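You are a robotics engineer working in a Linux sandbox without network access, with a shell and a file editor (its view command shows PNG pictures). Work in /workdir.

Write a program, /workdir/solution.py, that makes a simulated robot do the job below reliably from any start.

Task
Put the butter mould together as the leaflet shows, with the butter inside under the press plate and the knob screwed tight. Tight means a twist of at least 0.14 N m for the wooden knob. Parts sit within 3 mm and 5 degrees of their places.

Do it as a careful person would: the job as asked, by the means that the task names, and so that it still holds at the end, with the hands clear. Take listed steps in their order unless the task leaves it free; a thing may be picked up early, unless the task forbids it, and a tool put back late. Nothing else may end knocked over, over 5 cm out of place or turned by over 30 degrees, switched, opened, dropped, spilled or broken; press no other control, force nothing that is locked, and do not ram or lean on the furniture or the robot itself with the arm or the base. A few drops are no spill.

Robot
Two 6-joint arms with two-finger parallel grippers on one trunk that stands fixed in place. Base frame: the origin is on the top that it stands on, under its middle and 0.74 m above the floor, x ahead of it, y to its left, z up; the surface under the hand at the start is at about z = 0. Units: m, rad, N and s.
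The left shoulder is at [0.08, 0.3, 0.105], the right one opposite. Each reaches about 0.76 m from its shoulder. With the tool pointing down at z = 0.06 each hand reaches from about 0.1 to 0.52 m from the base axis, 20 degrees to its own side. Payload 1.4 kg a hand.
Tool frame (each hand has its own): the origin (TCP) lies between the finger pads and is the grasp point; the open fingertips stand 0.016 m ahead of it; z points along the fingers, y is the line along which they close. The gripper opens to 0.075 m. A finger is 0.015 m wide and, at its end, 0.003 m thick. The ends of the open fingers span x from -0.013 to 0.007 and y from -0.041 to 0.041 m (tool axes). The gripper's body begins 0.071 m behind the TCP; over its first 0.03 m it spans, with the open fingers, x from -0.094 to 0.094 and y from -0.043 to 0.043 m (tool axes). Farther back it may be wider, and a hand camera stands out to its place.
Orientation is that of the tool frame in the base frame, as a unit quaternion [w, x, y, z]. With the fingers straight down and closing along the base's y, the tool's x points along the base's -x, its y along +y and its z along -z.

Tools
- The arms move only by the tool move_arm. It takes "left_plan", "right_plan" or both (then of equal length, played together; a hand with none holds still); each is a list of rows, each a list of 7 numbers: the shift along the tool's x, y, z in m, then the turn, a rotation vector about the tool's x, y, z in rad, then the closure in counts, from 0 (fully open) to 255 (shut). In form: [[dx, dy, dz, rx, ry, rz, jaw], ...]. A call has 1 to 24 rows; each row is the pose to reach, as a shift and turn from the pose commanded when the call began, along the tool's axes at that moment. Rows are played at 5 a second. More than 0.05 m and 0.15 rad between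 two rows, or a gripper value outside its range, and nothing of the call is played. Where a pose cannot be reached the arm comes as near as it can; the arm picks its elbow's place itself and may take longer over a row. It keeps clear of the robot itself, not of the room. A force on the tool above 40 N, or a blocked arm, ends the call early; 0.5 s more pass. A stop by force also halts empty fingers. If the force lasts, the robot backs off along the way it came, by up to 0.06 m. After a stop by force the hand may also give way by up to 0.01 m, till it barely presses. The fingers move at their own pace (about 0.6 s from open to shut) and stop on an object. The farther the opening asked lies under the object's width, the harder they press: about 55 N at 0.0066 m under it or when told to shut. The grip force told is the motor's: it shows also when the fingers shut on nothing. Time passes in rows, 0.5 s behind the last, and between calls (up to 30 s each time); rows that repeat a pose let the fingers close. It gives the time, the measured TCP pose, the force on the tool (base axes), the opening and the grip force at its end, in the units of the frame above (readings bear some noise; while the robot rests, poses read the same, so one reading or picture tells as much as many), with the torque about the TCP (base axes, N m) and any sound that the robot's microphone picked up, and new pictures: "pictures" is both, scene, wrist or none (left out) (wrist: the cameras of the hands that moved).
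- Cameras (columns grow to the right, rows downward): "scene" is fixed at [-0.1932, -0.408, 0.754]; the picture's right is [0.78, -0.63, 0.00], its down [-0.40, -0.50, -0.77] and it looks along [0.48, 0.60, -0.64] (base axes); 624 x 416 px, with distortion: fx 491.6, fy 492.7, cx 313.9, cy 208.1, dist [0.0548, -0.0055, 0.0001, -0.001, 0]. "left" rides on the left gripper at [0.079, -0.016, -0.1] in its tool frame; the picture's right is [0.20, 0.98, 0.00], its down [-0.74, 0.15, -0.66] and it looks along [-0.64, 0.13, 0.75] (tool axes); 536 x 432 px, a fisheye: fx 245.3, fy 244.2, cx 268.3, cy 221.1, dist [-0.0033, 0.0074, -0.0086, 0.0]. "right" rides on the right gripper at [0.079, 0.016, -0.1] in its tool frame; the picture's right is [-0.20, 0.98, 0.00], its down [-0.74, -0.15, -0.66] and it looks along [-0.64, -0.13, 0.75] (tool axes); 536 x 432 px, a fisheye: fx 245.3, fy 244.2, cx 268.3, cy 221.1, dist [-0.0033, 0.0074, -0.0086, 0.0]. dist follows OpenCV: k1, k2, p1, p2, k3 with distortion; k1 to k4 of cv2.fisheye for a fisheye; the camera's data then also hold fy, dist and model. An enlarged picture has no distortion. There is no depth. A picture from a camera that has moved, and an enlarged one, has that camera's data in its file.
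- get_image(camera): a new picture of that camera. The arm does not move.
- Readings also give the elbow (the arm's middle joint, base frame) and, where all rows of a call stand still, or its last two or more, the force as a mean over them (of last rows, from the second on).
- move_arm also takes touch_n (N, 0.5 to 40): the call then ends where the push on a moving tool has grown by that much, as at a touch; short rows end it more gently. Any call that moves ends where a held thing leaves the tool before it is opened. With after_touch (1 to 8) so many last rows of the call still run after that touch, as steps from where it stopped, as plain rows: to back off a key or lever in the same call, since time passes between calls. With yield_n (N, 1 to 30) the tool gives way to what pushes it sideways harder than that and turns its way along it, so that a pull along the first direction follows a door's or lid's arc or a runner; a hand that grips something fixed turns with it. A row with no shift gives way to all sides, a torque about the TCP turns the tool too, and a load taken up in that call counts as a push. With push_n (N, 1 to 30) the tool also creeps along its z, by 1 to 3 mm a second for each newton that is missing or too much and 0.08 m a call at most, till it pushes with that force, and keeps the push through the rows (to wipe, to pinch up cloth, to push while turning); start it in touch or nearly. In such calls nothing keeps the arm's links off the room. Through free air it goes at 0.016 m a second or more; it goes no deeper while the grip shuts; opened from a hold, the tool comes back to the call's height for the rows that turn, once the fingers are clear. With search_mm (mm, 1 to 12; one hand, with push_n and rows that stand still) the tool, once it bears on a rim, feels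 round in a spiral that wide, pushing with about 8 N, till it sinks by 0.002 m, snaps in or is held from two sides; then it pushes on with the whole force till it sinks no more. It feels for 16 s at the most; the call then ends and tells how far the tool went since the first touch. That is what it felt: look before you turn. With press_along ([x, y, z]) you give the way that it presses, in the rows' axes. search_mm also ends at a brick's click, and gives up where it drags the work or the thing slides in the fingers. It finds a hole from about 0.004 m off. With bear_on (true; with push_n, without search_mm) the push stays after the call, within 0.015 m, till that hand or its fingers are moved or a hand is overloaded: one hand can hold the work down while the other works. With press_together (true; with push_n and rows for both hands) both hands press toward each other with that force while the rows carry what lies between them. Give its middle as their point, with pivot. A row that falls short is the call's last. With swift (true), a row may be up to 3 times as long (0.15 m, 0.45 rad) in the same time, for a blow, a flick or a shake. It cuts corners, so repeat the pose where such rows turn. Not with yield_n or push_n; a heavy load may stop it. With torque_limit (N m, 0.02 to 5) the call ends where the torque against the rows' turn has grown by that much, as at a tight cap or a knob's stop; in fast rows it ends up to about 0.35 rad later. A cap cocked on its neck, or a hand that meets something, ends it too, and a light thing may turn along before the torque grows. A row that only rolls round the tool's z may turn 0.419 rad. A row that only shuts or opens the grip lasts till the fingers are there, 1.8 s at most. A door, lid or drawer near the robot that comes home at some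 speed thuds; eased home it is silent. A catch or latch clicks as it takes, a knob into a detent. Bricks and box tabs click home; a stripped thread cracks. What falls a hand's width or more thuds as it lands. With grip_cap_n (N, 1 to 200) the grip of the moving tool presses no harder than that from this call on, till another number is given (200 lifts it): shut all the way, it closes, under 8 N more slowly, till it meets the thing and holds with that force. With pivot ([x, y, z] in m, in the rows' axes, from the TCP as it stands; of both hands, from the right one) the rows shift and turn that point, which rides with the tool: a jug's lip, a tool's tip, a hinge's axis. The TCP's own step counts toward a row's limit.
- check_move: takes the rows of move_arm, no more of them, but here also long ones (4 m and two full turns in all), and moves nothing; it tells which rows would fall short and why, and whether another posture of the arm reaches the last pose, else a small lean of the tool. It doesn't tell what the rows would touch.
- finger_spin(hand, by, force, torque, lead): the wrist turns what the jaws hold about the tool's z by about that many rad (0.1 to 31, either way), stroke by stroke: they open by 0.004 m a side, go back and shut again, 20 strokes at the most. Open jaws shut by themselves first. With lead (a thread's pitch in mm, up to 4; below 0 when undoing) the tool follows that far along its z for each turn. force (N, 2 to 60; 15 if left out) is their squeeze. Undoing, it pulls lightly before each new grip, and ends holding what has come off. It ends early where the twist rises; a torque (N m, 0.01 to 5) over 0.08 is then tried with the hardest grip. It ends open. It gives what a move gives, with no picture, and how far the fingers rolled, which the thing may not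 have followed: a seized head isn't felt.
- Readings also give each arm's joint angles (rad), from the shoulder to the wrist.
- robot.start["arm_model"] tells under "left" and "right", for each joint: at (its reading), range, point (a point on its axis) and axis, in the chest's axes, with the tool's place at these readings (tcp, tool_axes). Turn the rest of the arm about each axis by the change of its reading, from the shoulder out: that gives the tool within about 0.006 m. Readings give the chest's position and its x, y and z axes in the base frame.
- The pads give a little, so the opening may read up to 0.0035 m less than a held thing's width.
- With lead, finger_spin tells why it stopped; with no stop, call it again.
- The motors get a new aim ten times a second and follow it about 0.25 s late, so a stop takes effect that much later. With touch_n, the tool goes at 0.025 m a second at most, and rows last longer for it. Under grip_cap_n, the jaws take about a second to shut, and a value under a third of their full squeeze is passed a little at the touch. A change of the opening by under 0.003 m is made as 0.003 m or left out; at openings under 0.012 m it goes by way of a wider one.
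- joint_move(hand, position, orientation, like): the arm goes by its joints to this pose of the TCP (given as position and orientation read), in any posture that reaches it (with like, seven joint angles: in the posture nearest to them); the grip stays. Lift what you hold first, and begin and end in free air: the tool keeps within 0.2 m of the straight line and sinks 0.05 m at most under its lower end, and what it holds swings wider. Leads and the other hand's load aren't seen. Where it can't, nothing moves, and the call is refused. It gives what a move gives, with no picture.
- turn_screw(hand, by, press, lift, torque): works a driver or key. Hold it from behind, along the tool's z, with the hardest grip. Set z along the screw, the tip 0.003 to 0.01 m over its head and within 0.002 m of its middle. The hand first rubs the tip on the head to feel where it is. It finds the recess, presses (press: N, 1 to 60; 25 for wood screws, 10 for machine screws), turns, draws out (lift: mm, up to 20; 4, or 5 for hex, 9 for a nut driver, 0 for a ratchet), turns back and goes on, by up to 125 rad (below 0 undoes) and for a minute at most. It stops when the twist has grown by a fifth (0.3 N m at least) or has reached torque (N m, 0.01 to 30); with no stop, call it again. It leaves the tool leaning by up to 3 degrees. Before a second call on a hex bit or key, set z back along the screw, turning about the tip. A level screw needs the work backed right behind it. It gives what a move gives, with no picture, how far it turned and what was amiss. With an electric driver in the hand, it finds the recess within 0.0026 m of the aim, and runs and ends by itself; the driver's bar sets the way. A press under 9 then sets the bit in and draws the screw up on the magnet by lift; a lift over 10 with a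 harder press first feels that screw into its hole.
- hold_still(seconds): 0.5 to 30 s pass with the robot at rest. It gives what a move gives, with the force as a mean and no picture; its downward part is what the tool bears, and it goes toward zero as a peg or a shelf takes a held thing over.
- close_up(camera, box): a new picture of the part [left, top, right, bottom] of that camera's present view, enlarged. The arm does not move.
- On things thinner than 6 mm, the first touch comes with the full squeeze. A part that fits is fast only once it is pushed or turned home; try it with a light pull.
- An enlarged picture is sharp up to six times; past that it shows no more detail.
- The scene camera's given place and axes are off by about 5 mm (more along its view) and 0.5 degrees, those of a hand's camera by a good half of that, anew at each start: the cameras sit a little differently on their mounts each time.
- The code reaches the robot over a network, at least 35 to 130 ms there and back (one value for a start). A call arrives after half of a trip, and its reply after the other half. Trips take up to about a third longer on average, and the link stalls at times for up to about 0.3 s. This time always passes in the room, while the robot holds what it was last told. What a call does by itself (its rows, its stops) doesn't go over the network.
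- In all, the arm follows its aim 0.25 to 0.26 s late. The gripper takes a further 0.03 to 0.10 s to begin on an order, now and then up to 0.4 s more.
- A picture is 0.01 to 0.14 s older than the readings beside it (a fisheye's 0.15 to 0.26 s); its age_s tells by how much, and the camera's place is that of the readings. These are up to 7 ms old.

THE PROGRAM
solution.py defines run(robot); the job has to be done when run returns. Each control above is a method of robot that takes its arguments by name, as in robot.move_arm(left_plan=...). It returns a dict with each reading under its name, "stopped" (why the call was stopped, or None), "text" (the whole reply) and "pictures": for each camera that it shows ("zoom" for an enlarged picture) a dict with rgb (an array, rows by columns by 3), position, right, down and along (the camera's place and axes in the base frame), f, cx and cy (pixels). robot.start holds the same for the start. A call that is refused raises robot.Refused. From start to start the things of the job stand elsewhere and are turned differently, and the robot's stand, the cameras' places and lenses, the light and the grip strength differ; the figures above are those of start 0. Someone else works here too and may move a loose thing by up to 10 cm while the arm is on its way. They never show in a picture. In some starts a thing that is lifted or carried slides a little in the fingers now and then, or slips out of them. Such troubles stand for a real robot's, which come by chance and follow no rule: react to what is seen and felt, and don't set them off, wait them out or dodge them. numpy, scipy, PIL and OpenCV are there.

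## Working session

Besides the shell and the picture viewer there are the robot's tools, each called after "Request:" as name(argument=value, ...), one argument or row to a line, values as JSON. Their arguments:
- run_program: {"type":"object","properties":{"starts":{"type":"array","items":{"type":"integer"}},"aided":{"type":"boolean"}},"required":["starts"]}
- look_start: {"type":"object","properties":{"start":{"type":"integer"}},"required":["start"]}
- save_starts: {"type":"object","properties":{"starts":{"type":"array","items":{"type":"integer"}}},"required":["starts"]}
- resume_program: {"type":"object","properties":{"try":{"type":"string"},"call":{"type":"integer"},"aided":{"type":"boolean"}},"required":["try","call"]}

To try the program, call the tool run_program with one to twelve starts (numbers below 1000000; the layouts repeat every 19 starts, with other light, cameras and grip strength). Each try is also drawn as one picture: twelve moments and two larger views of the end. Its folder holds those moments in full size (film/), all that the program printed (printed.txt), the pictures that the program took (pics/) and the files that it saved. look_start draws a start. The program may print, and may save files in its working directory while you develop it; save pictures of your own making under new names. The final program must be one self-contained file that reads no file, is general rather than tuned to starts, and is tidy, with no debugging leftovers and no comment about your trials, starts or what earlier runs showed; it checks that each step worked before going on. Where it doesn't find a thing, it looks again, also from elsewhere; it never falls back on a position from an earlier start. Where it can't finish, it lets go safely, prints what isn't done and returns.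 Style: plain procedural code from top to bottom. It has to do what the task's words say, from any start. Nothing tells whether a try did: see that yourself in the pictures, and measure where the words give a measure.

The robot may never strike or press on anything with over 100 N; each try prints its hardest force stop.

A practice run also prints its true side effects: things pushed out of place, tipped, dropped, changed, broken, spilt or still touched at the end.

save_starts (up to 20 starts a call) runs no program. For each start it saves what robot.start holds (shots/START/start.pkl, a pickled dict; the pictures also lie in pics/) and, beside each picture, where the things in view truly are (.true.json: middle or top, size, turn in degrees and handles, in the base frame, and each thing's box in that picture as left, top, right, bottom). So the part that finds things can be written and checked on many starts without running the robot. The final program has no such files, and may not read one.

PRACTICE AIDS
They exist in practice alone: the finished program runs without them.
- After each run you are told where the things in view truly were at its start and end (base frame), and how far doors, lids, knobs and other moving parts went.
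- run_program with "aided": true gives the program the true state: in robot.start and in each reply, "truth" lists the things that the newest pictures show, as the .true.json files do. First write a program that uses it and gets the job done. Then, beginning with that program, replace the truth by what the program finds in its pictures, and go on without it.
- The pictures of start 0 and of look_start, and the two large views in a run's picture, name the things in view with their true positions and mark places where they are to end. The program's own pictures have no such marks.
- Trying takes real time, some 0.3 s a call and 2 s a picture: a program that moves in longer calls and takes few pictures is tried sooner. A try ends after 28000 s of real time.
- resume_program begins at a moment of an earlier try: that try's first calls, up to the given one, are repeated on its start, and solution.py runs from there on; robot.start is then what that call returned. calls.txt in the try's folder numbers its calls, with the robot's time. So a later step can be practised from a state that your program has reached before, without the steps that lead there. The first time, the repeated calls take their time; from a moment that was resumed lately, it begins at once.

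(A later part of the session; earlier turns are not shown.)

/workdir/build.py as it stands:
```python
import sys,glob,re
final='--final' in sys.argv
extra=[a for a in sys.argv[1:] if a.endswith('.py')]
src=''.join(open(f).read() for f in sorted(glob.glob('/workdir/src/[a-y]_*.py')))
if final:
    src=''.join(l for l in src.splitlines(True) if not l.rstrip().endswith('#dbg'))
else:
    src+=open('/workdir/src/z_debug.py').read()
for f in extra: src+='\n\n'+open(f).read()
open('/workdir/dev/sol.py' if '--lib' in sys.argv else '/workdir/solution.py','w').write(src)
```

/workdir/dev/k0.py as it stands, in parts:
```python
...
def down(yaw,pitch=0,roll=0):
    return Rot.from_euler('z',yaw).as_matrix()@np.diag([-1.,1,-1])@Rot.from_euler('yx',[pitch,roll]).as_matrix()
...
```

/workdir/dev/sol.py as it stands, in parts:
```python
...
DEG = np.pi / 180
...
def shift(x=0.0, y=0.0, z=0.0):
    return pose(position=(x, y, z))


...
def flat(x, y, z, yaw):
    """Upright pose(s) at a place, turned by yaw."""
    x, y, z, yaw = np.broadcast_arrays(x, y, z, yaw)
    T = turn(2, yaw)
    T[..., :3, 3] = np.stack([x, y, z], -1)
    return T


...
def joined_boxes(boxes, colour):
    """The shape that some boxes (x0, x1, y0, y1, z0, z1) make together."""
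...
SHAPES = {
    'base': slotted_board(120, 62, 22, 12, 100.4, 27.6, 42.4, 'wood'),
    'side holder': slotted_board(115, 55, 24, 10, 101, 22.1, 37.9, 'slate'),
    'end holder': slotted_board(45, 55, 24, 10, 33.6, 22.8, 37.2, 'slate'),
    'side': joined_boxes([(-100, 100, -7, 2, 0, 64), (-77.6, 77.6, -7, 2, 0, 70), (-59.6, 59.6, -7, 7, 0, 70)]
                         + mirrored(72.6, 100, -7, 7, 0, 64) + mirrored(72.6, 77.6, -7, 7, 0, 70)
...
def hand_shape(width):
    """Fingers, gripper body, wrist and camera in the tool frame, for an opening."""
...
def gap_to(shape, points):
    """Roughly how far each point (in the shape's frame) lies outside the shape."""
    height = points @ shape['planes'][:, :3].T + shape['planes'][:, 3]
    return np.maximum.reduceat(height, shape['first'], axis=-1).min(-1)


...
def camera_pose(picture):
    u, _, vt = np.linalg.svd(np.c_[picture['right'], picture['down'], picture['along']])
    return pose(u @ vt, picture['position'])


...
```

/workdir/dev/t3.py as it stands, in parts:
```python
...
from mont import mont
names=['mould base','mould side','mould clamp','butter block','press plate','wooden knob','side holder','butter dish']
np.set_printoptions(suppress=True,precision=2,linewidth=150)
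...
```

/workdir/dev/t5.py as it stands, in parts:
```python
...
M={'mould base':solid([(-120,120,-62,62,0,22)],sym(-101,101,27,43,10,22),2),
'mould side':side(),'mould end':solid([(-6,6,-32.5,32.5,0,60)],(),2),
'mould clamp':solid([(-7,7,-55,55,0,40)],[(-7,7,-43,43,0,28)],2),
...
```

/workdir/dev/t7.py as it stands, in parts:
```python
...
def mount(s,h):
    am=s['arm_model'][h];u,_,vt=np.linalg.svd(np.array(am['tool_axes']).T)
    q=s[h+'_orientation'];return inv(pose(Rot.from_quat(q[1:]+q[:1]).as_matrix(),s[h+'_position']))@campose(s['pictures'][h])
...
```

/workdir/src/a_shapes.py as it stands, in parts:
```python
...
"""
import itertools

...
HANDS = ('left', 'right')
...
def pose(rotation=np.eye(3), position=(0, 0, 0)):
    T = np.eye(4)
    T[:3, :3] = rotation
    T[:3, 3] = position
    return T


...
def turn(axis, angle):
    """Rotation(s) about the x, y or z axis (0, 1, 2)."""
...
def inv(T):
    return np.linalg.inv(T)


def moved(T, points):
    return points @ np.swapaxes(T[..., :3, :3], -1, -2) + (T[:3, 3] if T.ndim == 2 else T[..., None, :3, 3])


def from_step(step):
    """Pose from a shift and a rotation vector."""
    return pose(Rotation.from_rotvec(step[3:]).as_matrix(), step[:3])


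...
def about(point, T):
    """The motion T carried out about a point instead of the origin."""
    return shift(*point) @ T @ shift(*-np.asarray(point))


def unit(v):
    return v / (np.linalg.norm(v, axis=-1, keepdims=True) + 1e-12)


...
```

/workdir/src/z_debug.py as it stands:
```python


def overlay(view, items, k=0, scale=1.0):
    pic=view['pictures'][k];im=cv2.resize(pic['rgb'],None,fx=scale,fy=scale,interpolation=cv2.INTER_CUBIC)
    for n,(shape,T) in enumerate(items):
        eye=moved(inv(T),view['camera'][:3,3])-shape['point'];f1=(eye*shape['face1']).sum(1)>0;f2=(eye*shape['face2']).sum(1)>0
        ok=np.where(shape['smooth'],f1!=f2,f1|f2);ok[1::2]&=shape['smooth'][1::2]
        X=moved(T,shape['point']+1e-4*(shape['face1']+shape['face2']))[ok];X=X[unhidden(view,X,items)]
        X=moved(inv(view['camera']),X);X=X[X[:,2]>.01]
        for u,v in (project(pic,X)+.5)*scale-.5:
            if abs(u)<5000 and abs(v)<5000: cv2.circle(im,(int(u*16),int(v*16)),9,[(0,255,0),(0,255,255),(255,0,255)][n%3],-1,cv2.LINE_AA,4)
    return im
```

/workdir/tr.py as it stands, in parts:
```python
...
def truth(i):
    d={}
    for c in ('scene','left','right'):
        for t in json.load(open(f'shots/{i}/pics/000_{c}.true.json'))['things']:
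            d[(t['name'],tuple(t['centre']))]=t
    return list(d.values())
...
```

```bash
cd /workdir; cat dev/k0.py; cat dev/t7.py; cat dev/t6.py; cat solution.py; cat tr.py mont.py; ls runs/008_start5 runs/008_start5/pics | head -40
```

```text
from v0 import *
USED=[0,1,3,4,5,6]
def turn(a,t):
    K=np.array([[0,-a[2],a[1]],[a[2],0,-a[0]],[-a[1],a[0],0]])
    return np.eye(3)+np.sin(t)*K+(1-np.cos(t))*K@K
def arm_of(start,hand):
    am=start['arm_model'][hand];c=np.array(start['chest position'])
    ax=np.array(am['axis'])[USED];ax/=np.linalg.norm(ax,axis=1)[:,None]
    u,_,vt=np.linalg.svd(np.array(am['tool_axes']).T)
    return dict(axis=ax,point=np.array(am['point'])[USED]+c,at=np.array(am['at'])[USED],range=np.array(am['range'])[USED],tool=pose(u@vt,am['tcp']+c))
def fk(A,q):
    T=np.eye(4);ax=[];pt=[]
    for a,P,t in zip(A['axis'],A['point'],q-A['at']):
        ax.append(T[:3,:3]@a);pt.append(apply(T,P));R=turn(a,t);T=T@pose(R,P-R@P)
    return T@A['tool'],np.array(ax),np.array(pt)
def ik(A,G):
    d=G[:2,3]-A['point'][0,:2];az=np.arctan2(d[1],d[0]);yaw=np.arctan2(-G[0,1],G[1,1])
    rel=(yaw-az+np.pi)%(2*np.pi)-np.pi
    q=np.array([az*A['axis'][0,2],.4,1.5,1.2,1.57,rel*A['axis'][5,2]])
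    for it in range(25):
        T,ax,pt=fk(A,q)
        e=np.r_[G[:3,3]-T[:3,3],Rot.from_matrix(G[:3,:3]@T[:3,:3].T).as_rotvec()*.2]
        if np.abs(e).max()<1e-4: return q,min((q-A['range'][:,0]).min(),(A['range'][:,1]-q).min())
        J=np.c_[np.cross(ax,T[:3,3]-pt),ax*.2].T
        s=J.T@np.linalg.solve(J@J.T+1e-5*np.eye(6),e);q=q+s*min(1,.5/np.abs(s).max())
    return q,-9
def down(yaw,pitch=0,roll=0):
    return Rot.from_euler('z',yaw).as_matrix()@np.diag([-1.,1,-1])@Rot.from_euler('yx',[pitch,roll]).as_matrix()
def quat(R):
    q=Rot.from_matrix(R).as_quat(); return [float(q[3]),float(q[0]),float(q[1]),float(q[2])]
from v2 import *
import sys,glob; sys.path.append('..')
from mont import mont
from scipy.optimize import least_squares
np.set_printoptions(suppress=True,linewidth=170,precision=2)
start,L=pickle.load(open(sorted(glob.glob('../runs/*_start5/log.pkl'))[-1],'rb'))
def mount(s,h):
    am=s['arm_model'][h];u,_,vt=np.linalg.svd(np.array(am['tool_axes']).T)
    q=s[h+'_orientation'];return inv(pose(Rot.from_quat(q[1:]+q[:1]).as_matrix(),s[h+'_position']))@campose(s['pictures'][h])
S=[pickle.load(open(f'../shots/{i}/start.pkl','rb')) for i in range(38)]
MM={}
for h in('left','right'):
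    v=np.array([log(mount(s,h)) for s in S]);print(h,v.mean(0)*1e3,v.std(0)*1e3);MM[h]=twist(v.mean(0))
    print(set((s['pictures'][h]['f'],s['pictures'][h]['cx'],s['pictures'][h]['cy']) for s in S))
def tip(im,uv):
    g=im.astype(np.float32).max(2);u0,v0=np.round(uv).astype(int);k=4
    w=cv2.resize(g[v0-22:v0+26,u0-24:u0+24],None,fx=k,fy=k,interpolation=cv2.INTER_CUBIC)
    lo,hi=np.percentile(w,3),np.median(w[:25*k])
    if hi<1.6*lo or w[:12*k].min()<(lo+hi)/2: return None
    n,lab=cv2.connectedComponents((w<(lo+hi)/2).astype(np.uint8));b=np.bincount(lab[-1]);b[0]=0
    y,x=np.nonzero(lab==b.argmax());top=y.min()
    return np.array([(x[y<top+2*k].mean()+.5)/k-.5+u0-24,(top+.5)/k-.5+v0-22])
for h in MM:
    p=S[0]['pictures'][h];Mi=inv(MM[h]);tips=np.array([[0,-.039,.016],[0,.039,.016]]);pred=project(p,apply(Mi,tips));o=[]
    for s in S:
        t=[tip(s['pictures'][h]['rgb'],u) for u in pred]
        o.append([x if x is not None else [np.nan]*2 for x in t])
    o=np.array(o);print(h,pred.ravel(),np.nanmean(o,0).ravel(),np.nanstd(o,0).ravel(),(~np.isnan(o[...,0])).sum(0))
    ok=~np.isnan(o).any((1,2));X=[]
    for t in o[ok]:
        r=least_squares(lambda x:(project(p,apply(Mi,tips+x))-t).ravel(),np.zeros(3));X.append(np.r_[r.x*1e3,np.abs(r.fun).max()])
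    print(len(X),np.median(X,0),np.mean(X,0),np.std(X,0))
p=start['pictures']['left'];Mi=inv(MM['left']);W=np.array([.0751,.0281,0])/2
for n,s,uv in [('tipA',-1,[(201,185),(243,191),(268,195)]),('kneeA',-1,[(108,278),(166,288),(207,296)]),('outA',-1,[(101,292),(160,307),(203,320)]),('inA',-1,[(150,303),(217,315),(263,323)]),('tipB',1,[(334,207),(296,200),(271,195)]),('kneeB',1,[(400,303),(359,297),(320,290)]),('outB',1,[(413,337),(371,338),(335,343)]),('inB',1,[(377,330),(325,330),(283,330)]),('rackB',1,[(278,333),(213,329),(167,322)])]:
    r=least_squares(lambda x:(project(p,apply(Mi,x+W[:,None]*[0,s,0]))-uv).ravel(),np.zeros(3));print(n,r.x*1e3,np.abs(r.fun).max().round(1))
# knob
prof=np.array([(13,0),(13,1),(9,13),(9,14),(16,19),(16,33),(12,38)])/1e3
ims=[]
for e in [e for e in L if e[0]=='near' and e[1]['name']=='wooden knob']:
    z=e[3];C=campose(z);im=z['rgb'].astype(np.float32);m=(im[...,0]>1.7*im[...,1]).astype(np.uint8);c=max(cv2.findContours(m,0,1)[0],key=len)[:,0].astype(float)
    a=np.linspace(0,2*np.pi,90)
    def sil(x,pr):
        T=inv(C)@flat(*e[1]['centre'][:2],0,0)@twist(np.r_[x[:5],0]);zz=np.arange(0,.03801,.0005);r=np.interp(zz,pr[:,1],pr[:,0])
        return T,project(z,apply(T,np.stack([r[:,None]*np.cos(a),r[:,None]*np.sin(a),zz[:,None]+0*a],-1)))
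    def res(x):
        U=sil(x,prof)[1];return np.r_[np.min([[-cv2.pointPolygonTest(u.astype(np.float32),tuple(q),True) for q in c[::8]] for u in U[[0,2,14,26,38,52,66,71,76]]],0),x[3:]*20]
    x=least_squares(lambda x:sil(np.r_[x,0,0,0],prof)[1].reshape(-1,2).mean(0)-c.mean(0),np.zeros(2)).x
    r=least_squares(res,np.r_[x,0,0,0],diff_step=None,x_scale=[.001]*3+[.02]*2,jac=lambda x:np.array([(res(x+d)-res(x-d))/2/d.sum() for d in np.diag([1e-4]*3+[2e-3]*2)]).T);print(r.x*1e3,np.abs(r.fun).mean())
    T=sil(r.x,prof)[0];eye=inv(T)[:3,3];yaw=np.arctan2(eye[1],eye[0])
    im=cv2.resize(z['rgb'],None,fx=2,fy=2)
    for rr,zz in prof:
        for u in project(z,apply(T,np.c_[rr*np.cos(a),rr*np.sin(a),zz+0*a])): cv2.circle(im,tuple((u*2+.5).round().astype(int)),1,(0,255,0),-1)
    ims.append(im[270:870,280:760])
    ims.append(rectify(z,C,C@T@flat(0,0,0,yaw),(1,2,0),(-.024,.024),(-.01,.05),0,1e-4))
mont(ims[:2]+ims[2:3],'../pics/a.png',3,.8)
from v2 import *
import sys,glob; sys.path.append('..')
from mont import mont
start,L=pickle.load(open(sorted(glob.glob('../runs/*_start5/log.pkl'))[-1],'rb'))
# mean / max finger images over all starts
ims=[]
for h in('left','right'):
    A=np.array([pickle.load(open(f'../shots/{i}/start.pkl','rb'))['pictures'][h]['rgb'] for i in range(38)])
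    ims.append(np.clip(np.median(A,0)*1.6,0,255).astype(np.uint8))
J=[e for e in L if e[0]=='jaw']
for e in (J[0],J[2],J[3],J[8]):
    im=(255*(e[3]['pictures'][e[1]]['rgb']/255)**.6).astype(np.uint8);ims.append(im)
out=[]
for im in ims:
    im=cv2.resize(im[140:400,90:450],None,fx=1.75,fy=1.75,interpolation=cv2.INTER_CUBIC)
    for u in range(100,450,50): cv2.line(im,(int((u-89.5)*1.75),0),(int((u-89.5)*1.75),8),(0,255,0));cv2.putText(im,str(u),(int((u-90)*1.75),20),0,.4,(0,255,0))
    for v in range(150,400,50): cv2.line(im,(0,int((v-139.5)*1.75)),(8,int((v-139.5)*1.75)),(0,255,0));cv2.putText(im,str(v),(10,int((v-140)*1.75)),0,.4,(0,255,0))
    out.append(im)
mont(out,'../pics/a.png',2)
import sys; sys.path.insert(0,'/workdir/dev')
from k0 import *
def run(robot):
    T=robot.start['truth'];LOG=[]
    def zoom(cam,pic,X,half):
        u,v=project(pic,apply(inv(campose(pic)),np.array(X)))
        return robot.close_up(camera=cam,box=[int(max(u-half,0)),int(max(v-half,0)),int(u+half),int(v+half)])['pictures']['zoom']
    sc=robot.start['pictures']['scene']
    for t in T:
        if t['name'] in('wooden knob','press plate'): LOG.append((t['name'],t,zoom('scene',sc,t['centre'],22)))
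    for hand,y in(('left',.2),('right',-.3)):
        robot.joint_move(hand=hand,position=[.3,y,.15],orientation=quat(down(0)))
        for jaw in (0,80,160,255,0):
            r=robot.move_arm(**{hand+'_plan':[[0]*6+[jaw]]*5},pictures='wrist')
            z=robot.close_up(camera=hand,box=[150,150,400,330])['pictures']['zoom']
            LOG.append(('jaw',hand,jaw,r,z));print(jaw,r[hand+'_width'],r[hand+'_finger_force'])
        for yaw in (0,-.8,.8,1.6):
            robot.joint_move(hand=hand,position=[.3,y,.15],orientation=quat(down(yaw)))
            r=robot.move_arm(**{hand+'_plan':[[0]*7]})
            if hand=='left':LOG.append(('hand',r,zoom('scene',sc,[.3,y,.22],75)))
    k=[t for t in T if t['name']=='wooden knob'][0];c=np.array(k['centre'])
    for t in T:
      if t['name'] in('wooden knob','press plate'):
        c=np.array(t['centre']);d=c[:2]-[.06,-.3];az=np.arctan2(d[1],d[0])
        for yaw in (az+1.2,az-1.2):
          try:
            robot.joint_move(hand='right',position=list(c-np.array([np.cos(yaw),np.sin(yaw),0])*.13+[0,0,.085]),orientation=quat(down(yaw,-.3)))
            r=robot.move_arm(right_plan=[[0]*7]*2,pictures='wrist')
            LOG.append(('near',t,r,zoom('right',r['pictures']['right'],c,45)))
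          except robot.Refused as e: print(e)
    pickle.dump((robot.start,LOG),open('log.pkl','wb'))
import json,glob
def truth(i):
    d={}
    for c in ('scene','left','right'):
        for t in json.load(open(f'shots/{i}/pics/000_{c}.true.json'))['things']:
            d[(t['name'],tuple(t['centre']))]=t
    return list(d.values())
if __name__=='__main__':
  for i in range(19):
    print('---',i)
    T=sorted(truth(i),key=lambda t:t['name'])
    print('; '.join(f"{t['name'].replace('mould ','')} {t['centre'][0]:.2f},{t['centre'][1]:.2f},{t['yaw']:.0f}" for t in T))
  S={}
  for i in range(19):
    for t in truth(i): S.setdefault(t['name'],set()).add(tuple(t['size']))
  for k,v in S.items(): print(k,v)
import sys,numpy as np
from PIL import Image
def mont(files,out,cols=2,scale=1.0):
    ims=[Image.open(f).convert('RGB') if isinstance(f,str) else Image.fromarray(f) for f in files]
    if scale!=1: ims=[i.resize((int(i.width*scale),int(i.height*scale)),Image.LANCZOS) for i in ims]
    w=max(i.width for i in ims);h=max(i.height for i in ims)
    rows=(len(ims)+cols-1)//cols
    M=Image.new('RGB',(w*cols,h*rows))
    for k,i in enumerate(ims): M.paste(i,(w*(k%cols),h*(k//cols)))
    M.save(out)
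if __name__=='__main__':
    mont(sys.argv[4:],sys.argv[1],int(sys.argv[2]),float(sys.argv[3]))
runs/008_start5:
calls.txt
film
film.png
log.pkl
pics
printed.txt
solution.py

runs/008_start5/pics:
000_left.json
000_left.png
000_right.json
000_right.png
000_scene.json
000_scene.png
001_zoom.json
001_zoom.png
002_zoom.json
002_zoom.png
004_left.json
004_left.png
005_zoom.json
005_zoom.png
006_left.json
006_left.png
007_zoom.json
007_zoom.png
009_left.json
009_left.png
010_zoom.json
010_zoom.png
011_left.json
011_left.png
012_zoom.json
012_zoom.png
013_left.json
013_left.png
015_zoom.json
015_zoom.png
```

View /workdir/start0/pics/000_scene.png

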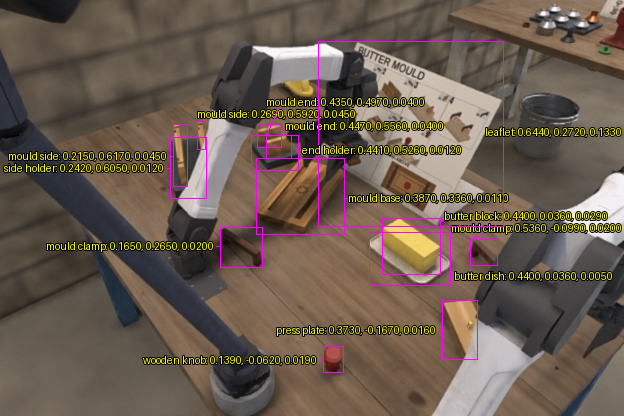

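```bash
cd /workdir; python3 - <<'E'
from tr import truth
import numpy as np
ab={'mould base':'B','side holder':'SH','end holder':'EH','mould clamp':'c','butter block':'bu','press plate':'p','wooden knob':'k','leaflet':'L','mould side':'s'}
for i in range(19):
    d={}
    for j in (i,i+19):
        for t in truth(j):
            if t['name'] in ab: d.setdefault((t['name'],round(t['centre'][0],1),round(t['centre'][1],1)) if t['name']=='mould clamp' else t['name'],t)
    print(i,' '.join(f"{ab[t['name']]}({t['centre'][0]*100:.0f},{t['centre'][1]*100:.0f},{t['yaw']:.0f})" for t in sorted(d.values(),key=lambda t:list(ab).index(t['name']))))
import pickle
s=pickle.load(open('shots/0/start.pkl','rb'))
print(s['arm_model']['left']);print(s['text'][:1500])
E
ls pics
```

```text
0 B(39,34,26) SH(24,60,-114) EH(44,53,-102) c(16,26,-169) c(54,-10,-16) bu(44,4,-90) p(37,-17,59) k(14,-6,-21) L(64,27,-88) s(22,62,66)
1 B(30,6,-70) SH(22,42,-69) EH(41,30,-57) c(44,11,-3) c(11,-9,-102) bu(47,-9,-87) p(29,-31,14) k(47,-31,-165) L(65,6,-94) s(19,41,111)
2 B(23,5,-31) SH(24,35,-99) EH(47,29,-92) c(20,-15,-173) c(24,-42,-102) bu(39,-17,-95) p(27,-30,-4) k(49,-27,109) L(62,-0,-93) s(21,36,81)
3 B(35,38,175) SH(29,63,-104) EH(50,54,-100) c(35,23,22) bu(40,1,-78) p(18,2,-8) k(51,28,-9) L(66,24,-88) s(26,63,76)
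4 B(23,-5,-173) SH(21,18,-102) EH(43,18,-65) c(34,-28,-13) c(48,2,27) bu(46,-21,-86) p(21,-36,-137) k(56,-29,172) L(67,5,-91) s(18,19,78)
5 B(28,31,-157) SH(22,60,-64) EH(42,53,-55) c(16,12,78) c(32,11,128) bu(45,4,-91) p(14,-9,15) k(32,-10,43) L(64,32,-93) s(19,58,116)
6 B(24,21,81) SH(20,49,-74) EH(43,35,-115) c(34,-4,-163) c(46,-15,48) bu(48,3,-88) p(22,-3,-118) k(38,12,100) L(66,23,-91) s(17,48,106)
7 B(36,33,3) SH(25,54,-63) EH(46,50,-58) c(34,-13,-51) c(33,17,-86) bu(47,6,-85) p(33,-1,-16) k(34,6,-174) s(23,53,117)
8 B(29,2,-179) SH(24,26,-96) EH(47,17,-79) c(33,-14,9) c(20,-35,141) bu(47,-23,-85) p(44,-41,-34) k(27,-22,131) L(65,-5,-92) s(20,26,84)
9 B(32,3,82) SH(24,32,-108) EH(49,23,-90) c(26,-18,-37) c(46,-3,-174) bu(42,-21,-103) p(30,-36,-12) k(41,-39,143) L(62,-7,-95) s(22,33,72)
10 B(27,7,14) SH(28,36,-117) EH(48,34,-86) c(15,-10,-109) c(44,-30,78) bu(38,-13,-88) p(23,-31,-18) k(18,-20,-140) L(66,10,-87) s(25,37,63)
11 B(22,23,-108) SH(26,57,-103) EH(44,45,-52) c(42,26,-87) c(21,-7,177) bu(42,2,-93) p(33,-14,19) k(45,-15,-153) L(64,22,-90) s(23,58,77)
12 B(30,15,-17) SH(24,40,-64) EH(43,36,-124) c(24,-18,-126) c(35,-34,33) bu(44,-8,-63) p(47,-36,-133) k(30,-5,-130) s(21,39,116)
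13 B(20,1,-96) SH(29,33,-94) EH(44,24,-81) c(24,-24,116) c(39,1,78) bu(43,-22,-83) p(37,-41,-125) k(52,-34,69) L(66,1,-88) s(26,33,86)
14 B(24,9,-176) SH(25,32,-59) EH(45,23,-79) c(48,5,-170) c(18,-14,-82) bu(47,-11,-90) p(38,-32,-40) k(62,-16,-86) L(66,13,-84) s(22,30,121)
15 B(26,28,-18) SH(33,55,-83) EH(49,37,-55) c(35,12,70) c(34,5,-112) bu(47,1,-93) p(44,-19,77) k(24,-13,15) L(67,25,-89) s(30,55,97)
16 B(25,-8,-178) SH(22,17,-101) EH(39,12,-81) c(30,-54,-43) c(19,-22,3) bu(40,-39,-79) p(18,-45,102) k(42,-20,40) L(64,-6,-92) s(19,18,79)
17 B(30,1,-156) SH(26,31,-66) EH(46,23,-84) c(19,-16,-81) c(19,-42,88) bu(46,-22,-90) p(48,-38,-20) k(29,-15,57) L(67,-6,-94) s(23,30,114)
18 B(22,12,178) SH(25,46,-97) EH(44,44,-94) c(23,-2,-89) c(52,-9,-176) bu(43,-3,-86) p(27,-14,-128) k(57,-16,-100) s(22,46,83)
{'at': [0.00733, 0.44611, 0.0, 1.37148, 1.33622, 1.56416, 0.00593], 'range': [[-2.58309, 3.01942], [-1.53589, 2.05949], [0.0, 0.0], [0.03491, 3.05433], [-1.53589, 1.53589], [0.03491, 3.10669], [-2.05949, 2.05949]], 'point': [[0.06, 0.3, -0.0409], [0.08, 0.2998, 0.0], [0.08, 0.2998, 0.0], [0.1939, 0.299, 0.2382], [0.4461, 0.2971, 0.2365], [0.4847, 0.2968, 0.162], [0.4448, 0.2969, 0.1272]], 'axis': [[0.0, 0.0, -1.0], [0.0074, 1.0, 0.0], [0.0, 0.0, 0.0], [0.0074, 1.0, 0.0], [0.0074, 1.0, 0.0], [0.9999, -0.0074, -0.0124], [0.0124, 0.0065, 0.9999]], 'slides': [False, False, False, False, False, False, False], 'tcp': [0.3992, 0.2961, -0.0033], 'tool_axes': [[-0.9999, 0.0015, 0.0124], [0.0014, 1.0, -0.0065], [-0.0124, -0.0065, -0.9999]]}
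clock: 0.0
left_position: [0.3991, 0.2962, 0.1018]
left_orientation: [-0.006, 0.001, 1.0, -0.003]
left_wrist_force: [0.6, 0.5, 1.0]
left_ft_torque: [-0.03, -0.03, -0.01]
left_width: 0.0749
left_finger_force: 0.0
left_joint angles: [0.007, 0.447, 0.0, 1.372, 1.337, 1.564, 0.005]
left_elbow: [0.1941, 0.299, 0.3431]
right_position: [0.3986, -0.2959, 0.1187]
right_orientation: [-0.015, 0.0, 1.0, 0.005]
right_wrist_force: [0.7, 0.5, 0.4]
right_ft_torque: [0.0, -0.01, 0.0]
right_width: 0.0749
right_finger_force: 0.0
right_joint angles: [0.007, 0.463, 0.0, 1.283, 1.426, 1.56, 0.007]
right_elbow: [0.1978, -0.2989, 0.3409]
chest position: [0.0002, 0.0001, 0.1051]
chest axes: [[1.0, 0.0, 0.0], [0.0, 1.0, 0.0], [0.0, 0.0, 1.0]]
a.png
b.png
m0.png
m12.png
m18.png
m6.png
```

```bash
cd /workdir; cat > src/c_arm.py <<'E'


# ---------------------------------------------------------------- arms
# An arm's joints truly stand at their readings plus fixed offsets, and its camera sits
# a little off its given mount.  Hand poses below are true poses, not readings.

JOINTS = [0, 1, 3, 4, 5, 6]
AXES = (2, 1, 1, 1, 0, 2)
SQUARE = np.array([0, 0, 1, 1, 1, 0]) * np.pi / 2
DOWN = turn(1, np.pi)
OPEN = 0.075


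def read_pose(reply, hand):
    w, x, y, z = reply[hand + '_orientation']
    return pose(Rotation.from_quat([x, y, z, w]).as_matrix(), reply[hand + '_position'])


def make_arm(start, hand):
    """An arm's geometry at the joint angles SQUARE, where the tool points down, and its state."""
    model = start['arm_model'][hand]
    axes, points, at, limits = (np.array(model[key])[JOINTS] for key in ('axis', 'point', 'at', 'range'))
    points += start['chest position']
    T = np.eye(4)
    for k in range(6):
        swing = about(points[k], from_step(np.r_[0, 0, 0, unit(axes[k]) * (SQUARE[k] - at[k])]))
        axes[k], points[k] = T[:3, :3] @ axes[k], moved(T, points[k])
        T = T @ swing
    points[:, 1] = points[0, 1]
    points[4:] = points[5, 0], points[0, 1], points[4, 2]
    tool = read_pose(start, hand)
    given_mount = inv(tool) @ camera_pose(start['pictures'][hand])
    return SimpleNamespace(hand=hand, side=np.sign(points[0, 1]), points=points, limits=limits, tool=T @ tool,
                           signs=np.sign(axes[range(6), AXES]), given_mount=given_mount, mount=given_mount,
                           offsets=np.zeros(6), joints=at, width=start[hand + '_width'], opening=OPEN,
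                           holds=None, grip=None)


def forward(arm, joints):
    """Tool pose(s) at joint angles."""
    T = np.eye(4)
    for k in range(6):
        T = T @ about(arm.points[k], turn(AXES[k], arm.signs[k] * (joints[..., k] - SQUARE[k])))
    return T @ arm.tool


def backward(arm, T):
    """Joint angles for tool pose(s), elbow up; NaN where out of reach."""
    M = T @ inv(arm.tool)
    wrist = M[..., :3, :3] @ arm.points[5] + M[..., :3, 3] - arm.points[0]
    swing = np.arctan2(wrist[..., 1], wrist[..., 0])
    R = turn(2, -swing) @ M
    pitch = np.arctan2(R[..., 0, 2], R[..., 2, 2])
    tip, roll = np.arcsin(-np.clip(R[..., 1, 2], -1, 1)), np.arctan2(R[..., 1, 0], R[..., 1, 1])
    foot, upper, fore, link = np.diff(arm.points[:5, 2] + 1j * arm.points[:5, 0])
    span = wrist[..., 2] + 1j * np.hypot(wrist[..., 0], wrist[..., 1]) - foot - link * np.exp(1j * pitch)
    cosine = (abs(span) ** 2 - abs(upper) ** 2 - abs(fore) ** 2) / (2 * abs(upper * fore))
    elbow = np.arccos(np.where(abs(cosine) < 1, cosine, np.nan)) - np.angle(fore / upper)
    shoulder = np.angle(span * np.conj(upper + fore * np.exp(1j * elbow)))
    return np.stack([swing, shoulder, elbow, pitch - shoulder - elbow, tip, roll], -1) * arm.signs + SQUARE


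def hand_pose(arm):
    return forward(arm, arm.joints + arm.offsets)


def slack(arm, T):
    """How far (rad) the joints stay from their limits, and the elbow from straight, at hand pose(s)."""
    joints = backward(arm, T)
    readings = joints - arm.offsets
    room = np.minimum(readings - arm.limits[:, 0], arm.limits[:, 1] - readings).min(-1)
    return np.nan_to_num(np.minimum(room, joints[..., 2] - 0.55), nan=-1.0)
E
sed -i 's/^import itertools$/import itertools\nfrom types import SimpleNamespace/' src/a_shapes.py
python3 build.py --lib; cd dev; cat > t9.py <<'E'
from sol import *
import pickle,sys,os
np.set_printoptions(suppress=True,linewidth=170,precision=4)
S=[pickle.load(open(f'../shots/{i}/start.pkl','rb')) for i in range(38)]
print(np.ptp([s['chest position'] for s in S],axis=0),np.ptp([s['chest axes'] for s in S],axis=0).max())
for h in HANDS:
    A=[make_arm(s,h) for s in S];a=A[0]
    print(a.points,a.signs,a.tool,np.ptp([x.points for x in A],axis=0).max(),np.ptp([x.tool for x in A],axis=0).max())
    print(max(np.abs(backward(x,read_pose(s,h))-x.joints).max() for x,s in zip(A,S)))
    q=np.random.uniform([-1,-1,.4,-1,.5,-2],[1,1,2.5,1.5,2.5,2],(1000,6));e=np.abs(backward(a,forward(a,q))-q).max(1);print((e<1e-6).mean())
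    print(a.limits.T)
E
python3 t9.py
```

```text
[0.0004 0.0004 0.0005] 0.0
[[0.0602 0.3001 0.0642]
 [0.0802 0.3001 0.1051]
 [0.0802 0.3001 0.3691]
 [0.3252 0.3001 0.4291]
 [0.3252 0.3001 0.3551]
 [0.3252 0.3001 0.3551]] [-1.  1.  1.  1.  1.  1.] [[-1.      0.0006  0.0003  0.2809]
 [ 0.0006  1.      0.0006  0.3001]
 [-0.0003  0.0006 -1.      0.1887]
 [ 0.      0.      0.      1.    ]] 0.000520620572029673 0.0037358074177229863
0.00015199261171683354
0.847
[[-2.5831 -1.5359  0.0349 -1.5359  0.0349 -2.0595]
 [ 3.0194  2.0595  3.0543  1.5359  3.1067  2.0595]]
[[ 0.0602 -0.2999  0.0642]
 [ 0.0802 -0.2999  0.1051]
 [ 0.0802 -0.2999  0.3691]
 [ 0.3252 -0.2999  0.4291]
 [ 0.3252 -0.2999  0.3551]
 [ 0.3252 -0.2999  0.3551]] [ 1.  1.  1.  1. -1. -1.] [[-1.     -0.0008 -0.0006  0.281 ]
 [-0.0008  1.     -0.0001 -0.3001]
 [ 0.0006 -0.0001 -1.      0.1887]
 [ 0.      0.      0.      1.    ]] 0.0005527944890513226 0.0033020208514693435
2.83857105017795e-05
0.833
[[-2.5831 -1.5359  0.0349 -1.5359  0.0349 -2.0595]
 [ 3.0194  2.0595  3.0543  1.5359  3.1067  2.0595]]
```

```bash
cd /workdir; cat > src/d_plan.py <<'E'


# ---------------------------------------------------------------- planning

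CARRY = 0.105  # hand and load travel this high, over everything on the table
TIP = 0.016

# For each kind of part: the width between the fingers, how deep they reach below its top,
# its top, and how much of its way in or out has to be straight up and down.
GRIPS = {
    'side': (0.014, 0.028, 0.070, 0.020),
    'end': (0.012, 0.025, 0.060, 0.068),
    'clamp': (0.014, 0.011, 0.040, 0.039),
    'butter': (0.050, 0.012, 0.050, 0.047),
    'plate': (0.054, 0.012, 0.018, 0.028),
    'knob': (0.032, 0.022, 0.038, 0.024),
}
LEGS = joined_boxes([(-45, 45, -45, 45, 0, 150)], 'black')


def skin(pieces, spacing):
    """Points all over the surfaces of some convex pieces."""
    shares = np.array([(a, b, 24 - a - b) for a in range(25) for b in range(25 - a)]) / 24
    points = np.vstack([(shares @ piece[ConvexHull(piece).simplices]).reshape(-1, 3) for piece in pieces])
    return np.vstack([points[np.unique((points / spacing).round(), axis=0, return_index=True)[1]], *pieces])


FINGER = skin(hand_shape(0)['pieces'][:1], 0.008)
PALM = skin(hand_shape(0)['pieces'][2:], 0.016)


def hand_points(opening):
    finger = FINGER + (0, opening / 2, 0)
    return np.vstack([finger, finger * (1, -1, 1), PALM])


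def load_points(part, grip):
    return moved(grip, part.shape['point'][::6])


def obstacles(world, *but):
    """Shapes and poses of what stands on the table, the robot's own feet included."""
    things = [(t.shape, t.pose) for t in world.things if t.pose is not None and not any(t is b for b in but)]
    return things + [(LEGS, shift(x, y)) for x, y in [(0, 0), *(arm.points[0, :2] for arm in world.arms)]]


def clearance(poses, points, things):
    """The least gap that points riding at these poses leave to the things and the table."""
    points = moved(poses, points).reshape(-1, 3)
    gap = points[:, 2].min() + 0.002
    for shape, T in things:
        corners = moved(T, shape['corners'])
        near = points[((points > corners.min(0) - 0.03) & (points < corners.max(0) + 0.03)).all(1)]
        if len(near):
            gap = min(gap, gap_to(shape, moved(inv(T), near)).min())
    return min(gap, 0.03)


def column(T, rise):
    """Poses on the way straight up from T."""
    return flat(0, 0, np.linspace(0, rise, 4), 0) @ T


def overhead(arm, T, points):
    """A pose above T with all the points at carrying height; the tool leans outward where it must."""
    out = T[:3, 3] - arm.points[0]
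    heading = turn(2, np.arctan2(out[1], out[0]))
    lean, back = (a.ravel() for a in np.meshgrid(np.arange(-0.6, 0.8, 0.04), np.arange(0, 0.16, 0.01)))
    poses = about(T[:3, 3], heading @ turn(1, -lean) @ heading.T) @ T
    poses[:, :3, 3] += (max(0, 0.2 - np.hypot(*out[:2])) - back)[:, None] * heading[:3, 0]
    poses[:, 2, 3] += np.maximum(0, CARRY - (poses[:, 2, :3] @ points.T + poses[:, 2, 3:]).min(1))
    room = slack(arm, poses)
    return poses[np.argmin(abs(lean) + 6 * back + 100 * np.maximum(0, 0.04 - room))]


def between(arm, A, B, step):
    """Poses after A up to B, with the joints turning evenly by at most step."""
    a, b = backward(arm, A), backward(arm, B)
    count = int(np.abs(b - a).max() / step) + 1
    return forward(arm, np.linspace(a, b, count + 1)[1:])


def route(arm, A, B, points):
    """Poses from A to B by way of the carrying height."""
    first, last = overhead(arm, A, points), overhead(arm, B, points)
    stops = [A, first, *(overhead(arm, T, points) for T in between(arm, first, last, 0.5)[:-1]), last, B]
    return np.vstack([between(arm, a, b, 0.07) for a, b in zip(stops, stops[1:])])


def grasps(part):
    """The ways to hold a part, as hand poses in its frame, with the width between the fingers."""
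    width, depth, top, _ = GRIPS[part.kind]
    spins = np.arange(0, 2 * np.pi, np.pi / 8 if part.kind == 'knob' else np.pi)
    pitches = np.arange(-0.7, 0.71, 0.1)
    poses = shift(z=top - depth) @ turn(2, spins)[:, None] @ turn(1, pitches) @ DOWN @ shift(z=-TIP)
    return poses.reshape(-1, 4, 4), np.full(len(spins) * len(pitches), width)


def effort(arm, poses, rise):
    """How awkward it is to work at hand pose(s), coming from straight above; infinite where the arm can't."""
    room = np.minimum(slack(arm, poses), slack(arm, shift(z=rise) @ poses))
    lean = np.arccos(np.clip(-poses[..., 2, 2], -1, 1))
    return np.where((room > 0.03) & (lean < 1), lean + 0.03 / np.maximum(room, 0.03), np.inf)


def wide(width):
    """The opening with which the fingers go down round a part."""
    return min(OPEN, width + 0.02)


def pick_rise(part):
    return GRIPS[part.kind][1] + 0.012 + 0.014 * (part.kind == 'plate')


def place_rise(part):
    return max(GRIPS[part.kind][3], pick_rise(part))


def plan_direct(world, part, goals):
    """The best arm, grasp and goal to bring a part from where it is to one of the goals, or None."""
    poses, widths = grasps(part)
    things = obstacles(world, part)
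    costs = np.array([effort(arm, part.pose @ poses, pick_rise(part))[:, None]
                      + 2 * effort(arm, np.array(goals) @ poses[:, None], place_rise(part)) for arm in world.arms])
    for a, g, k in zip(*np.unravel_index(np.argsort(costs, axis=None)[:np.isfinite(costs).sum()], costs.shape)):
        if (clearance(column(part.pose @ poses[g], 0.03), hand_points(wide(widths[g])), things) > 0.003
                and clearance(column(goals[k] @ poses[g], 0.03), hand_points(widths[g] + 0.004), things) > 0):
            return SimpleNamespace(arm=world.arms[a], grasp=poses[g], width=widths[g], goal=goals[k], cost=costs[a, g, k])
E
python3 build.py --lib; cd dev; cat > lay.py <<'E'
from sol import *
import pickle,sys,os,json
KIND={'mould base':'base','side holder':'side holder','end holder':'end holder','mould clamp':'clamp','butter block':'butter','press plate':'plate','wooden knob':'knob','mould side':'side','mould end':'end','butter dish':'dish'}
def tpose(t):
    k=KIND[t['name']];return flat(t['centre'][0],t['centre'][1],t['centre'][2]-t['size'][2]/2,(t['yaw']+(90 if k in('end','clamp','end holder') else 0))*DEG)
def truths(i,both=True):
    T=[]
    for j in ((i%19,i%19+19) if both else (i,)):
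      for c in ('scene','left','right'):
        for t in json.load(open(f'/workdir/shots/{j}/pics/000_{c}.true.json'))['things']:
            if t['name'] in KIND and not any(u['name']==t['name'] and np.linalg.norm(np.subtract(u['centre'],t['centre']))<.03 for u in T): T.append(t)
    return T
SHAPES.setdefault('dish',joined_boxes([(-80,80,-50,50,0,4)],'white'))
def true_world(i):
    s=pickle.load(open(f'/workdir/shots/{i}/start.pkl','rb'))
    return SimpleNamespace(arms=[make_arm(s,h) for h in HANDS],things=[SimpleNamespace(kind=KIND[t['name']],shape=SHAPES[KIND[t['name']]],pose=tpose(t)) for t in truths(i)])
E
cat > t10.py <<'E'
from lay import *
import time
print(len(FINGER),len(PALM))
PL={'side':[flat(0,-.035,.012,0),flat(0,.035,.012,np.pi)],'end':[flat(x,0,.022,np.pi/2) for x in(-.066,.066)],'clamp':[flat(x,0,.051,np.pi/2) for x in(-.0854,.0854)],'butter':[shift(z=.022)],'plate':[shift(z=.072)],'knob':[shift(z=.09)]}
for i in range(19):
    w=true_world(i);B=[t for t in w.things if t.kind=='base'][0].pose;o='';t0=time.time()
    for k,P in PL.items():
        parts=[t for t in w.things if t.kind==k];P=list(P)
        for p in parts:
            G=[B@g@turn(2,a) for g in P for a in ((0,) if k=='side' else np.arange(16)*np.pi/8 if k=='knob' else (0,np.pi))]
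            up=shift(z=.023 if k=='butter' else .005 if k=='plate' else 0)
            r=plan_direct(w,p,[up@g for g in G])
            if r is None:
                poses,_=grasps(p);pk=''.join(a.hand[0] for a in w.arms if np.isfinite(effort(a,p.pose@poses,pick_rise(p))).any());pl=''.join(a.hand[0] for a in w.arms if np.isfinite(effort(a,np.array(G)@up@poses[:,None],place_rise(p))).any())
                o+=f' {k[:2]}:--{pk}/{pl}';n=0
            else:
                n=int(np.argmin([np.linalg.norm((B@g-r.goal)[:2,3]) for g in P]));o+=' %s:%s%.1f/%.1f'%(k[:2],r.arm.hand[0],np.arccos(-r.grasp[2,2]),r.cost)
            p.pose=B@P.pop(n)
    print(i,o,'%.1fs'%(time.time()-t0))
E
python3 t10.py
```

```text
240 409
0  si:l0.0/0.5 si:--l/l en:l0.2/1.1 en:l0.2/1.5 cl:l0.0/0.4 cl:--r/l bu:l0.1/1.6 pl:--lr/l kn:l0.0/0.8 0.1s
1  si:l0.0/0.4 si:l0.0/0.5 en:l0.0/0.5 en:l0.3/1.5 cl:l0.0/0.5 cl:r0.2/0.9 bu:--lr/lr pl:--r/lr kn:r0.3/1.2 0.2s
2  si:l0.0/0.4 si:l0.0/0.4 en:l0.1/0.7 en:l0.1/1.0 cl:r0.2/0.9 cl:r0.2/0.9 bu:r0.1/2.0 pl:r0.0/1.0 kn:r0.2/1.0 0.1s
3  si:l0.1/0.6 si:--l/l en:l0.5/1.8 en:l0.3/1.4 cl:l0.0/0.4 cl:l0.0/0.6 bu:l0.1/0.8 pl:l0.0/0.5 kn:l0.0/0.8 0.1s
4  si:l0.0/0.4 si:l0.0/0.6 en:l0.1/0.9 en:l0.2/1.1 cl:r0.0/0.4 cl:l0.3/1.2 bu:r0.0/0.7 pl:r0.0/0.5 kn:r0.3/1.1 0.1s
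5  si:l0.0/0.3 si:l0.1/1.0 en:l0.1/0.8 en:l0.1/1.0 cl:l0.0/0.4 cl:l0.0/0.7 bu:--lr/l pl:l0.0/0.4 kn:l0.0/0.9 0.1s
6  si:l0.0/0.3 si:l0.0/0.4 en:l0.0/0.7 en:l0.0/0.6 cl:l0.1/0.7 cl:--lr/l bu:--lr/lr pl:l0.0/0.5 kn:l0.1/0.7 0.1s
7  si:l0.0/0.4 si:l0.0/0.4 en:l0.2/1.1 en:l0.2/1.5 cl:--r/l cl:l0.0/0.8 bu:--lr/l pl:l0.0/0.6 kn:l0.0/0.7 0.1s
8  si:l0.0/0.4 si:l0.0/0.7 en:l0.1/0.8 en:l0.2/1.2 cl:r0.1/0.7 cl:r0.3/1.4 bu:--r/lr pl:r0.1/1.2 kn:r0.2/1.0 0.2s
9  si:l0.0/0.5 si:l0.1/0.8 en:l0.1/0.9 en:l0.3/1.2 cl:r0.1/0.7 cl:l0.4/1.4 bu:--r/lr pl:--r/lr kn:r0.3/1.2 0.1s
10  si:l0.0/0.4 si:l0.0/0.7 en:l0.1/0.8 en:l0.1/0.9 cl:l0.0/0.5 cl:r0.5/1.8 bu:--lr/lr pl:--r/lr kn:l0.2/1.1 0.1s
11  si:l0.0/0.4 si:l0.0/0.5 en:l0.1/0.7 en:l0.1/0.8 cl:l0.0/0.4 cl:l0.0/0.5 bu:l0.1/1.3 pl:--lr/lr kn:l0.6/2.1 0.1s
12  si:l0.0/0.4 si:l0.0/0.4 en:l0.0/0.6 en:l0.0/0.7 cl:r0.4/1.6 cl:r0.6/2.0 bu:--lr/l pl:--r/l kn:l0.0/0.7 0.1s
13  si:l0.0/0.4 si:l0.0/0.4 en:l0.0/0.6 en:l0.0/1.0 cl:r0.0/0.4 cl:l0.1/0.7 bu:r0.1/0.8 pl:r0.1/0.7 kn:r0.1/0.9 0.1s
14  si:l0.0/0.3 si:l0.0/0.4 en:l0.0/0.6 en:l0.1/0.8 cl:l0.3/1.2 cl:l0.0/0.7 bu:r0.1/1.4 pl:r0.1/1.0 kn:r0.6/2.0 0.1s
15  si:l0.0/0.4 si:l0.1/1.2 en:l0.1/0.8 en:l0.2/1.8 cl:l0.0/0.4 cl:l0.1/1.7 bu:l0.1/2.0 pl:--r/l kn:l0.0/0.8 0.1s
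16  si:l0.0/0.6 si:l0.1/1.0 en:l0.2/1.0 en:l0.3/1.3 cl:r0.0/0.4 cl:r0.1/0.7 bu:r0.0/0.6 pl:r0.0/0.5 kn:r0.0/0.7 0.1s
17  si:l0.0/0.4 si:l0.0/0.5 en:l0.1/0.8 en:l0.2/1.0 cl:r0.0/0.5 cl:r0.3/1.7 bu:r0.1/2.1 pl:r0.1/1.1 kn:r0.2/1.0 0.1s
18  si:l0.0/0.3 si:l0.3/1.9 en:l0.1/0.8 en:l0.1/0.7 cl:l0.0/0.4 cl:r0.5/1.8 bu:--lr/lr pl:l0.0/0.6 kn:r0.4/1.5 0.1s
```

```bash
cd /workdir; python3 - <<'E'
s=open('src/d_plan.py').read()
s=s.replace("""    poses = shift(z=top - depth) @ turn(2, spins)[:, None] @ turn(1, pitches) @ DOWN @ shift(z=-TIP)
""","""    tips = flat(0, 0, top - depth + 0.007 * abs(np.sin(pitches)), 0) @ turn(1, pitches)
    poses = turn(2, spins)[:, None] @ tips @ DOWN @ shift(z=-TIP)
""")
open('src/d_plan.py','w').write(s)
E
python3 build.py --lib; cd dev; python3 t10.py | grep -o "^[0-9]* \|bu:.*kn" | paste - - | cut -c1-60; python3 - <<'E'
from lay import *
np.set_printoptions(suppress=True,linewidth=200,precision=2)
for i in (5,7,12):
    w=true_world(i);p=[t for t in w.things if t.kind=='butter'][0];poses,_=grasps(p);a=w.arms[0]
    print(i,slack(a,shift(z=.024)@p.pose@poses));print([round(clearance(column(p.pose@g,.03),hand_points(.07),obstacles(w,p))*1e3) for g in poses])
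E
```

```text
240 	0 
bu:l0.2/1.0 pl:--lr/l kn	1 
bu:r0.3/1.5 pl:r0.3/1.3 kn	2 
bu:r0.1/2.2 pl:r0.0/1.0 kn	3 
bu:l0.1/0.8 pl:l0.0/0.5 kn	4 
bu:r0.0/0.7 pl:r0.0/0.5 kn	5 
bu:l0.2/1.1 pl:l0.0/0.4 kn	6 
bu:l0.4/1.9 pl:l0.0/0.5 kn	7 
bu:l0.3/1.2 pl:l0.0/0.6 kn	8 
bu:r0.2/1.3 pl:r0.2/1.0 kn	9 
bu:r0.3/1.2 pl:r0.2/1.1 kn	10 
bu:r0.3/1.3 pl:--r/lr kn	11 
bu:l0.1/1.4 pl:r0.6/2.1 kn	12 
bu:l0.5/1.7 pl:--r/l kn	13 
bu:r0.1/0.8 pl:r0.1/0.7 kn	14 
bu:r0.2/1.2 pl:r0.1/1.0 kn	15 
bu:l0.4/1.7 pl:--r/l kn	16 
bu:r0.0/0.6 pl:r0.0/0.5 kn	17 
bu:r0.2/1.1 pl:r0.2/0.9 kn	18 
bu:l0.3/1.3 pl:l0.0/0.6 kn	
5 [ 0.62  0.53  0.44  0.34  0.24  0.12 -0.04 -1.   -1.   -1.   -1.   -1.   -1.   -1.   -1.   -1.   -1.   -1.   -1.   -1.   -0.17 -0.04 -0.01  0.03  0.06  0.09  0.11  0.13  0.14  0.15]
[30, 30, 30, 30, 30, 30, 30, 30, 30, 30, 30, 30, 30, 30, 30, 30, 30, 30, 30, 30, 30, 30, 30, 30, 30, 30, 30, 30, 30, 30]
7 [ 0.65  0.55  0.45  0.34  0.22  0.07 -1.   -1.   -1.   -1.   -1.   -1.   -1.   -1.   -1.   -1.   -1.   -1.   -1.   -1.   -0.25 -0.09 -0.05 -0.02  0.01  0.03  0.05  0.07  0.08  0.08]
[30, 30, 30, 30, 30, 30, 30, 30, 30, 30, 30, 30, 30, 30, 30, 30, 30, 30, 30, 30, 30, 30, 30, 30, 30, 30, 30, 30, 29, 22]
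12 [ 0.82  0.63  0.39  0.03 -1.   -1.   -1.   -1.   -1.   -1.   -1.   -1.   -1.   -1.   -1.   -1.   -1.   -1.   -1.   -1.   -1.   -1.   -1.   -0.74 -0.73 -0.73 -0.72 -0.73 -0.74 -0.75]
[30, 30, 30, 30, 30, 30, 30, 30, 30, 30, 30, 30, 30, 30, 30, 30, 30, 30, 30, 30, 30, 30, 30, 30, 30, 30, 30, 30, 30, 30]
```

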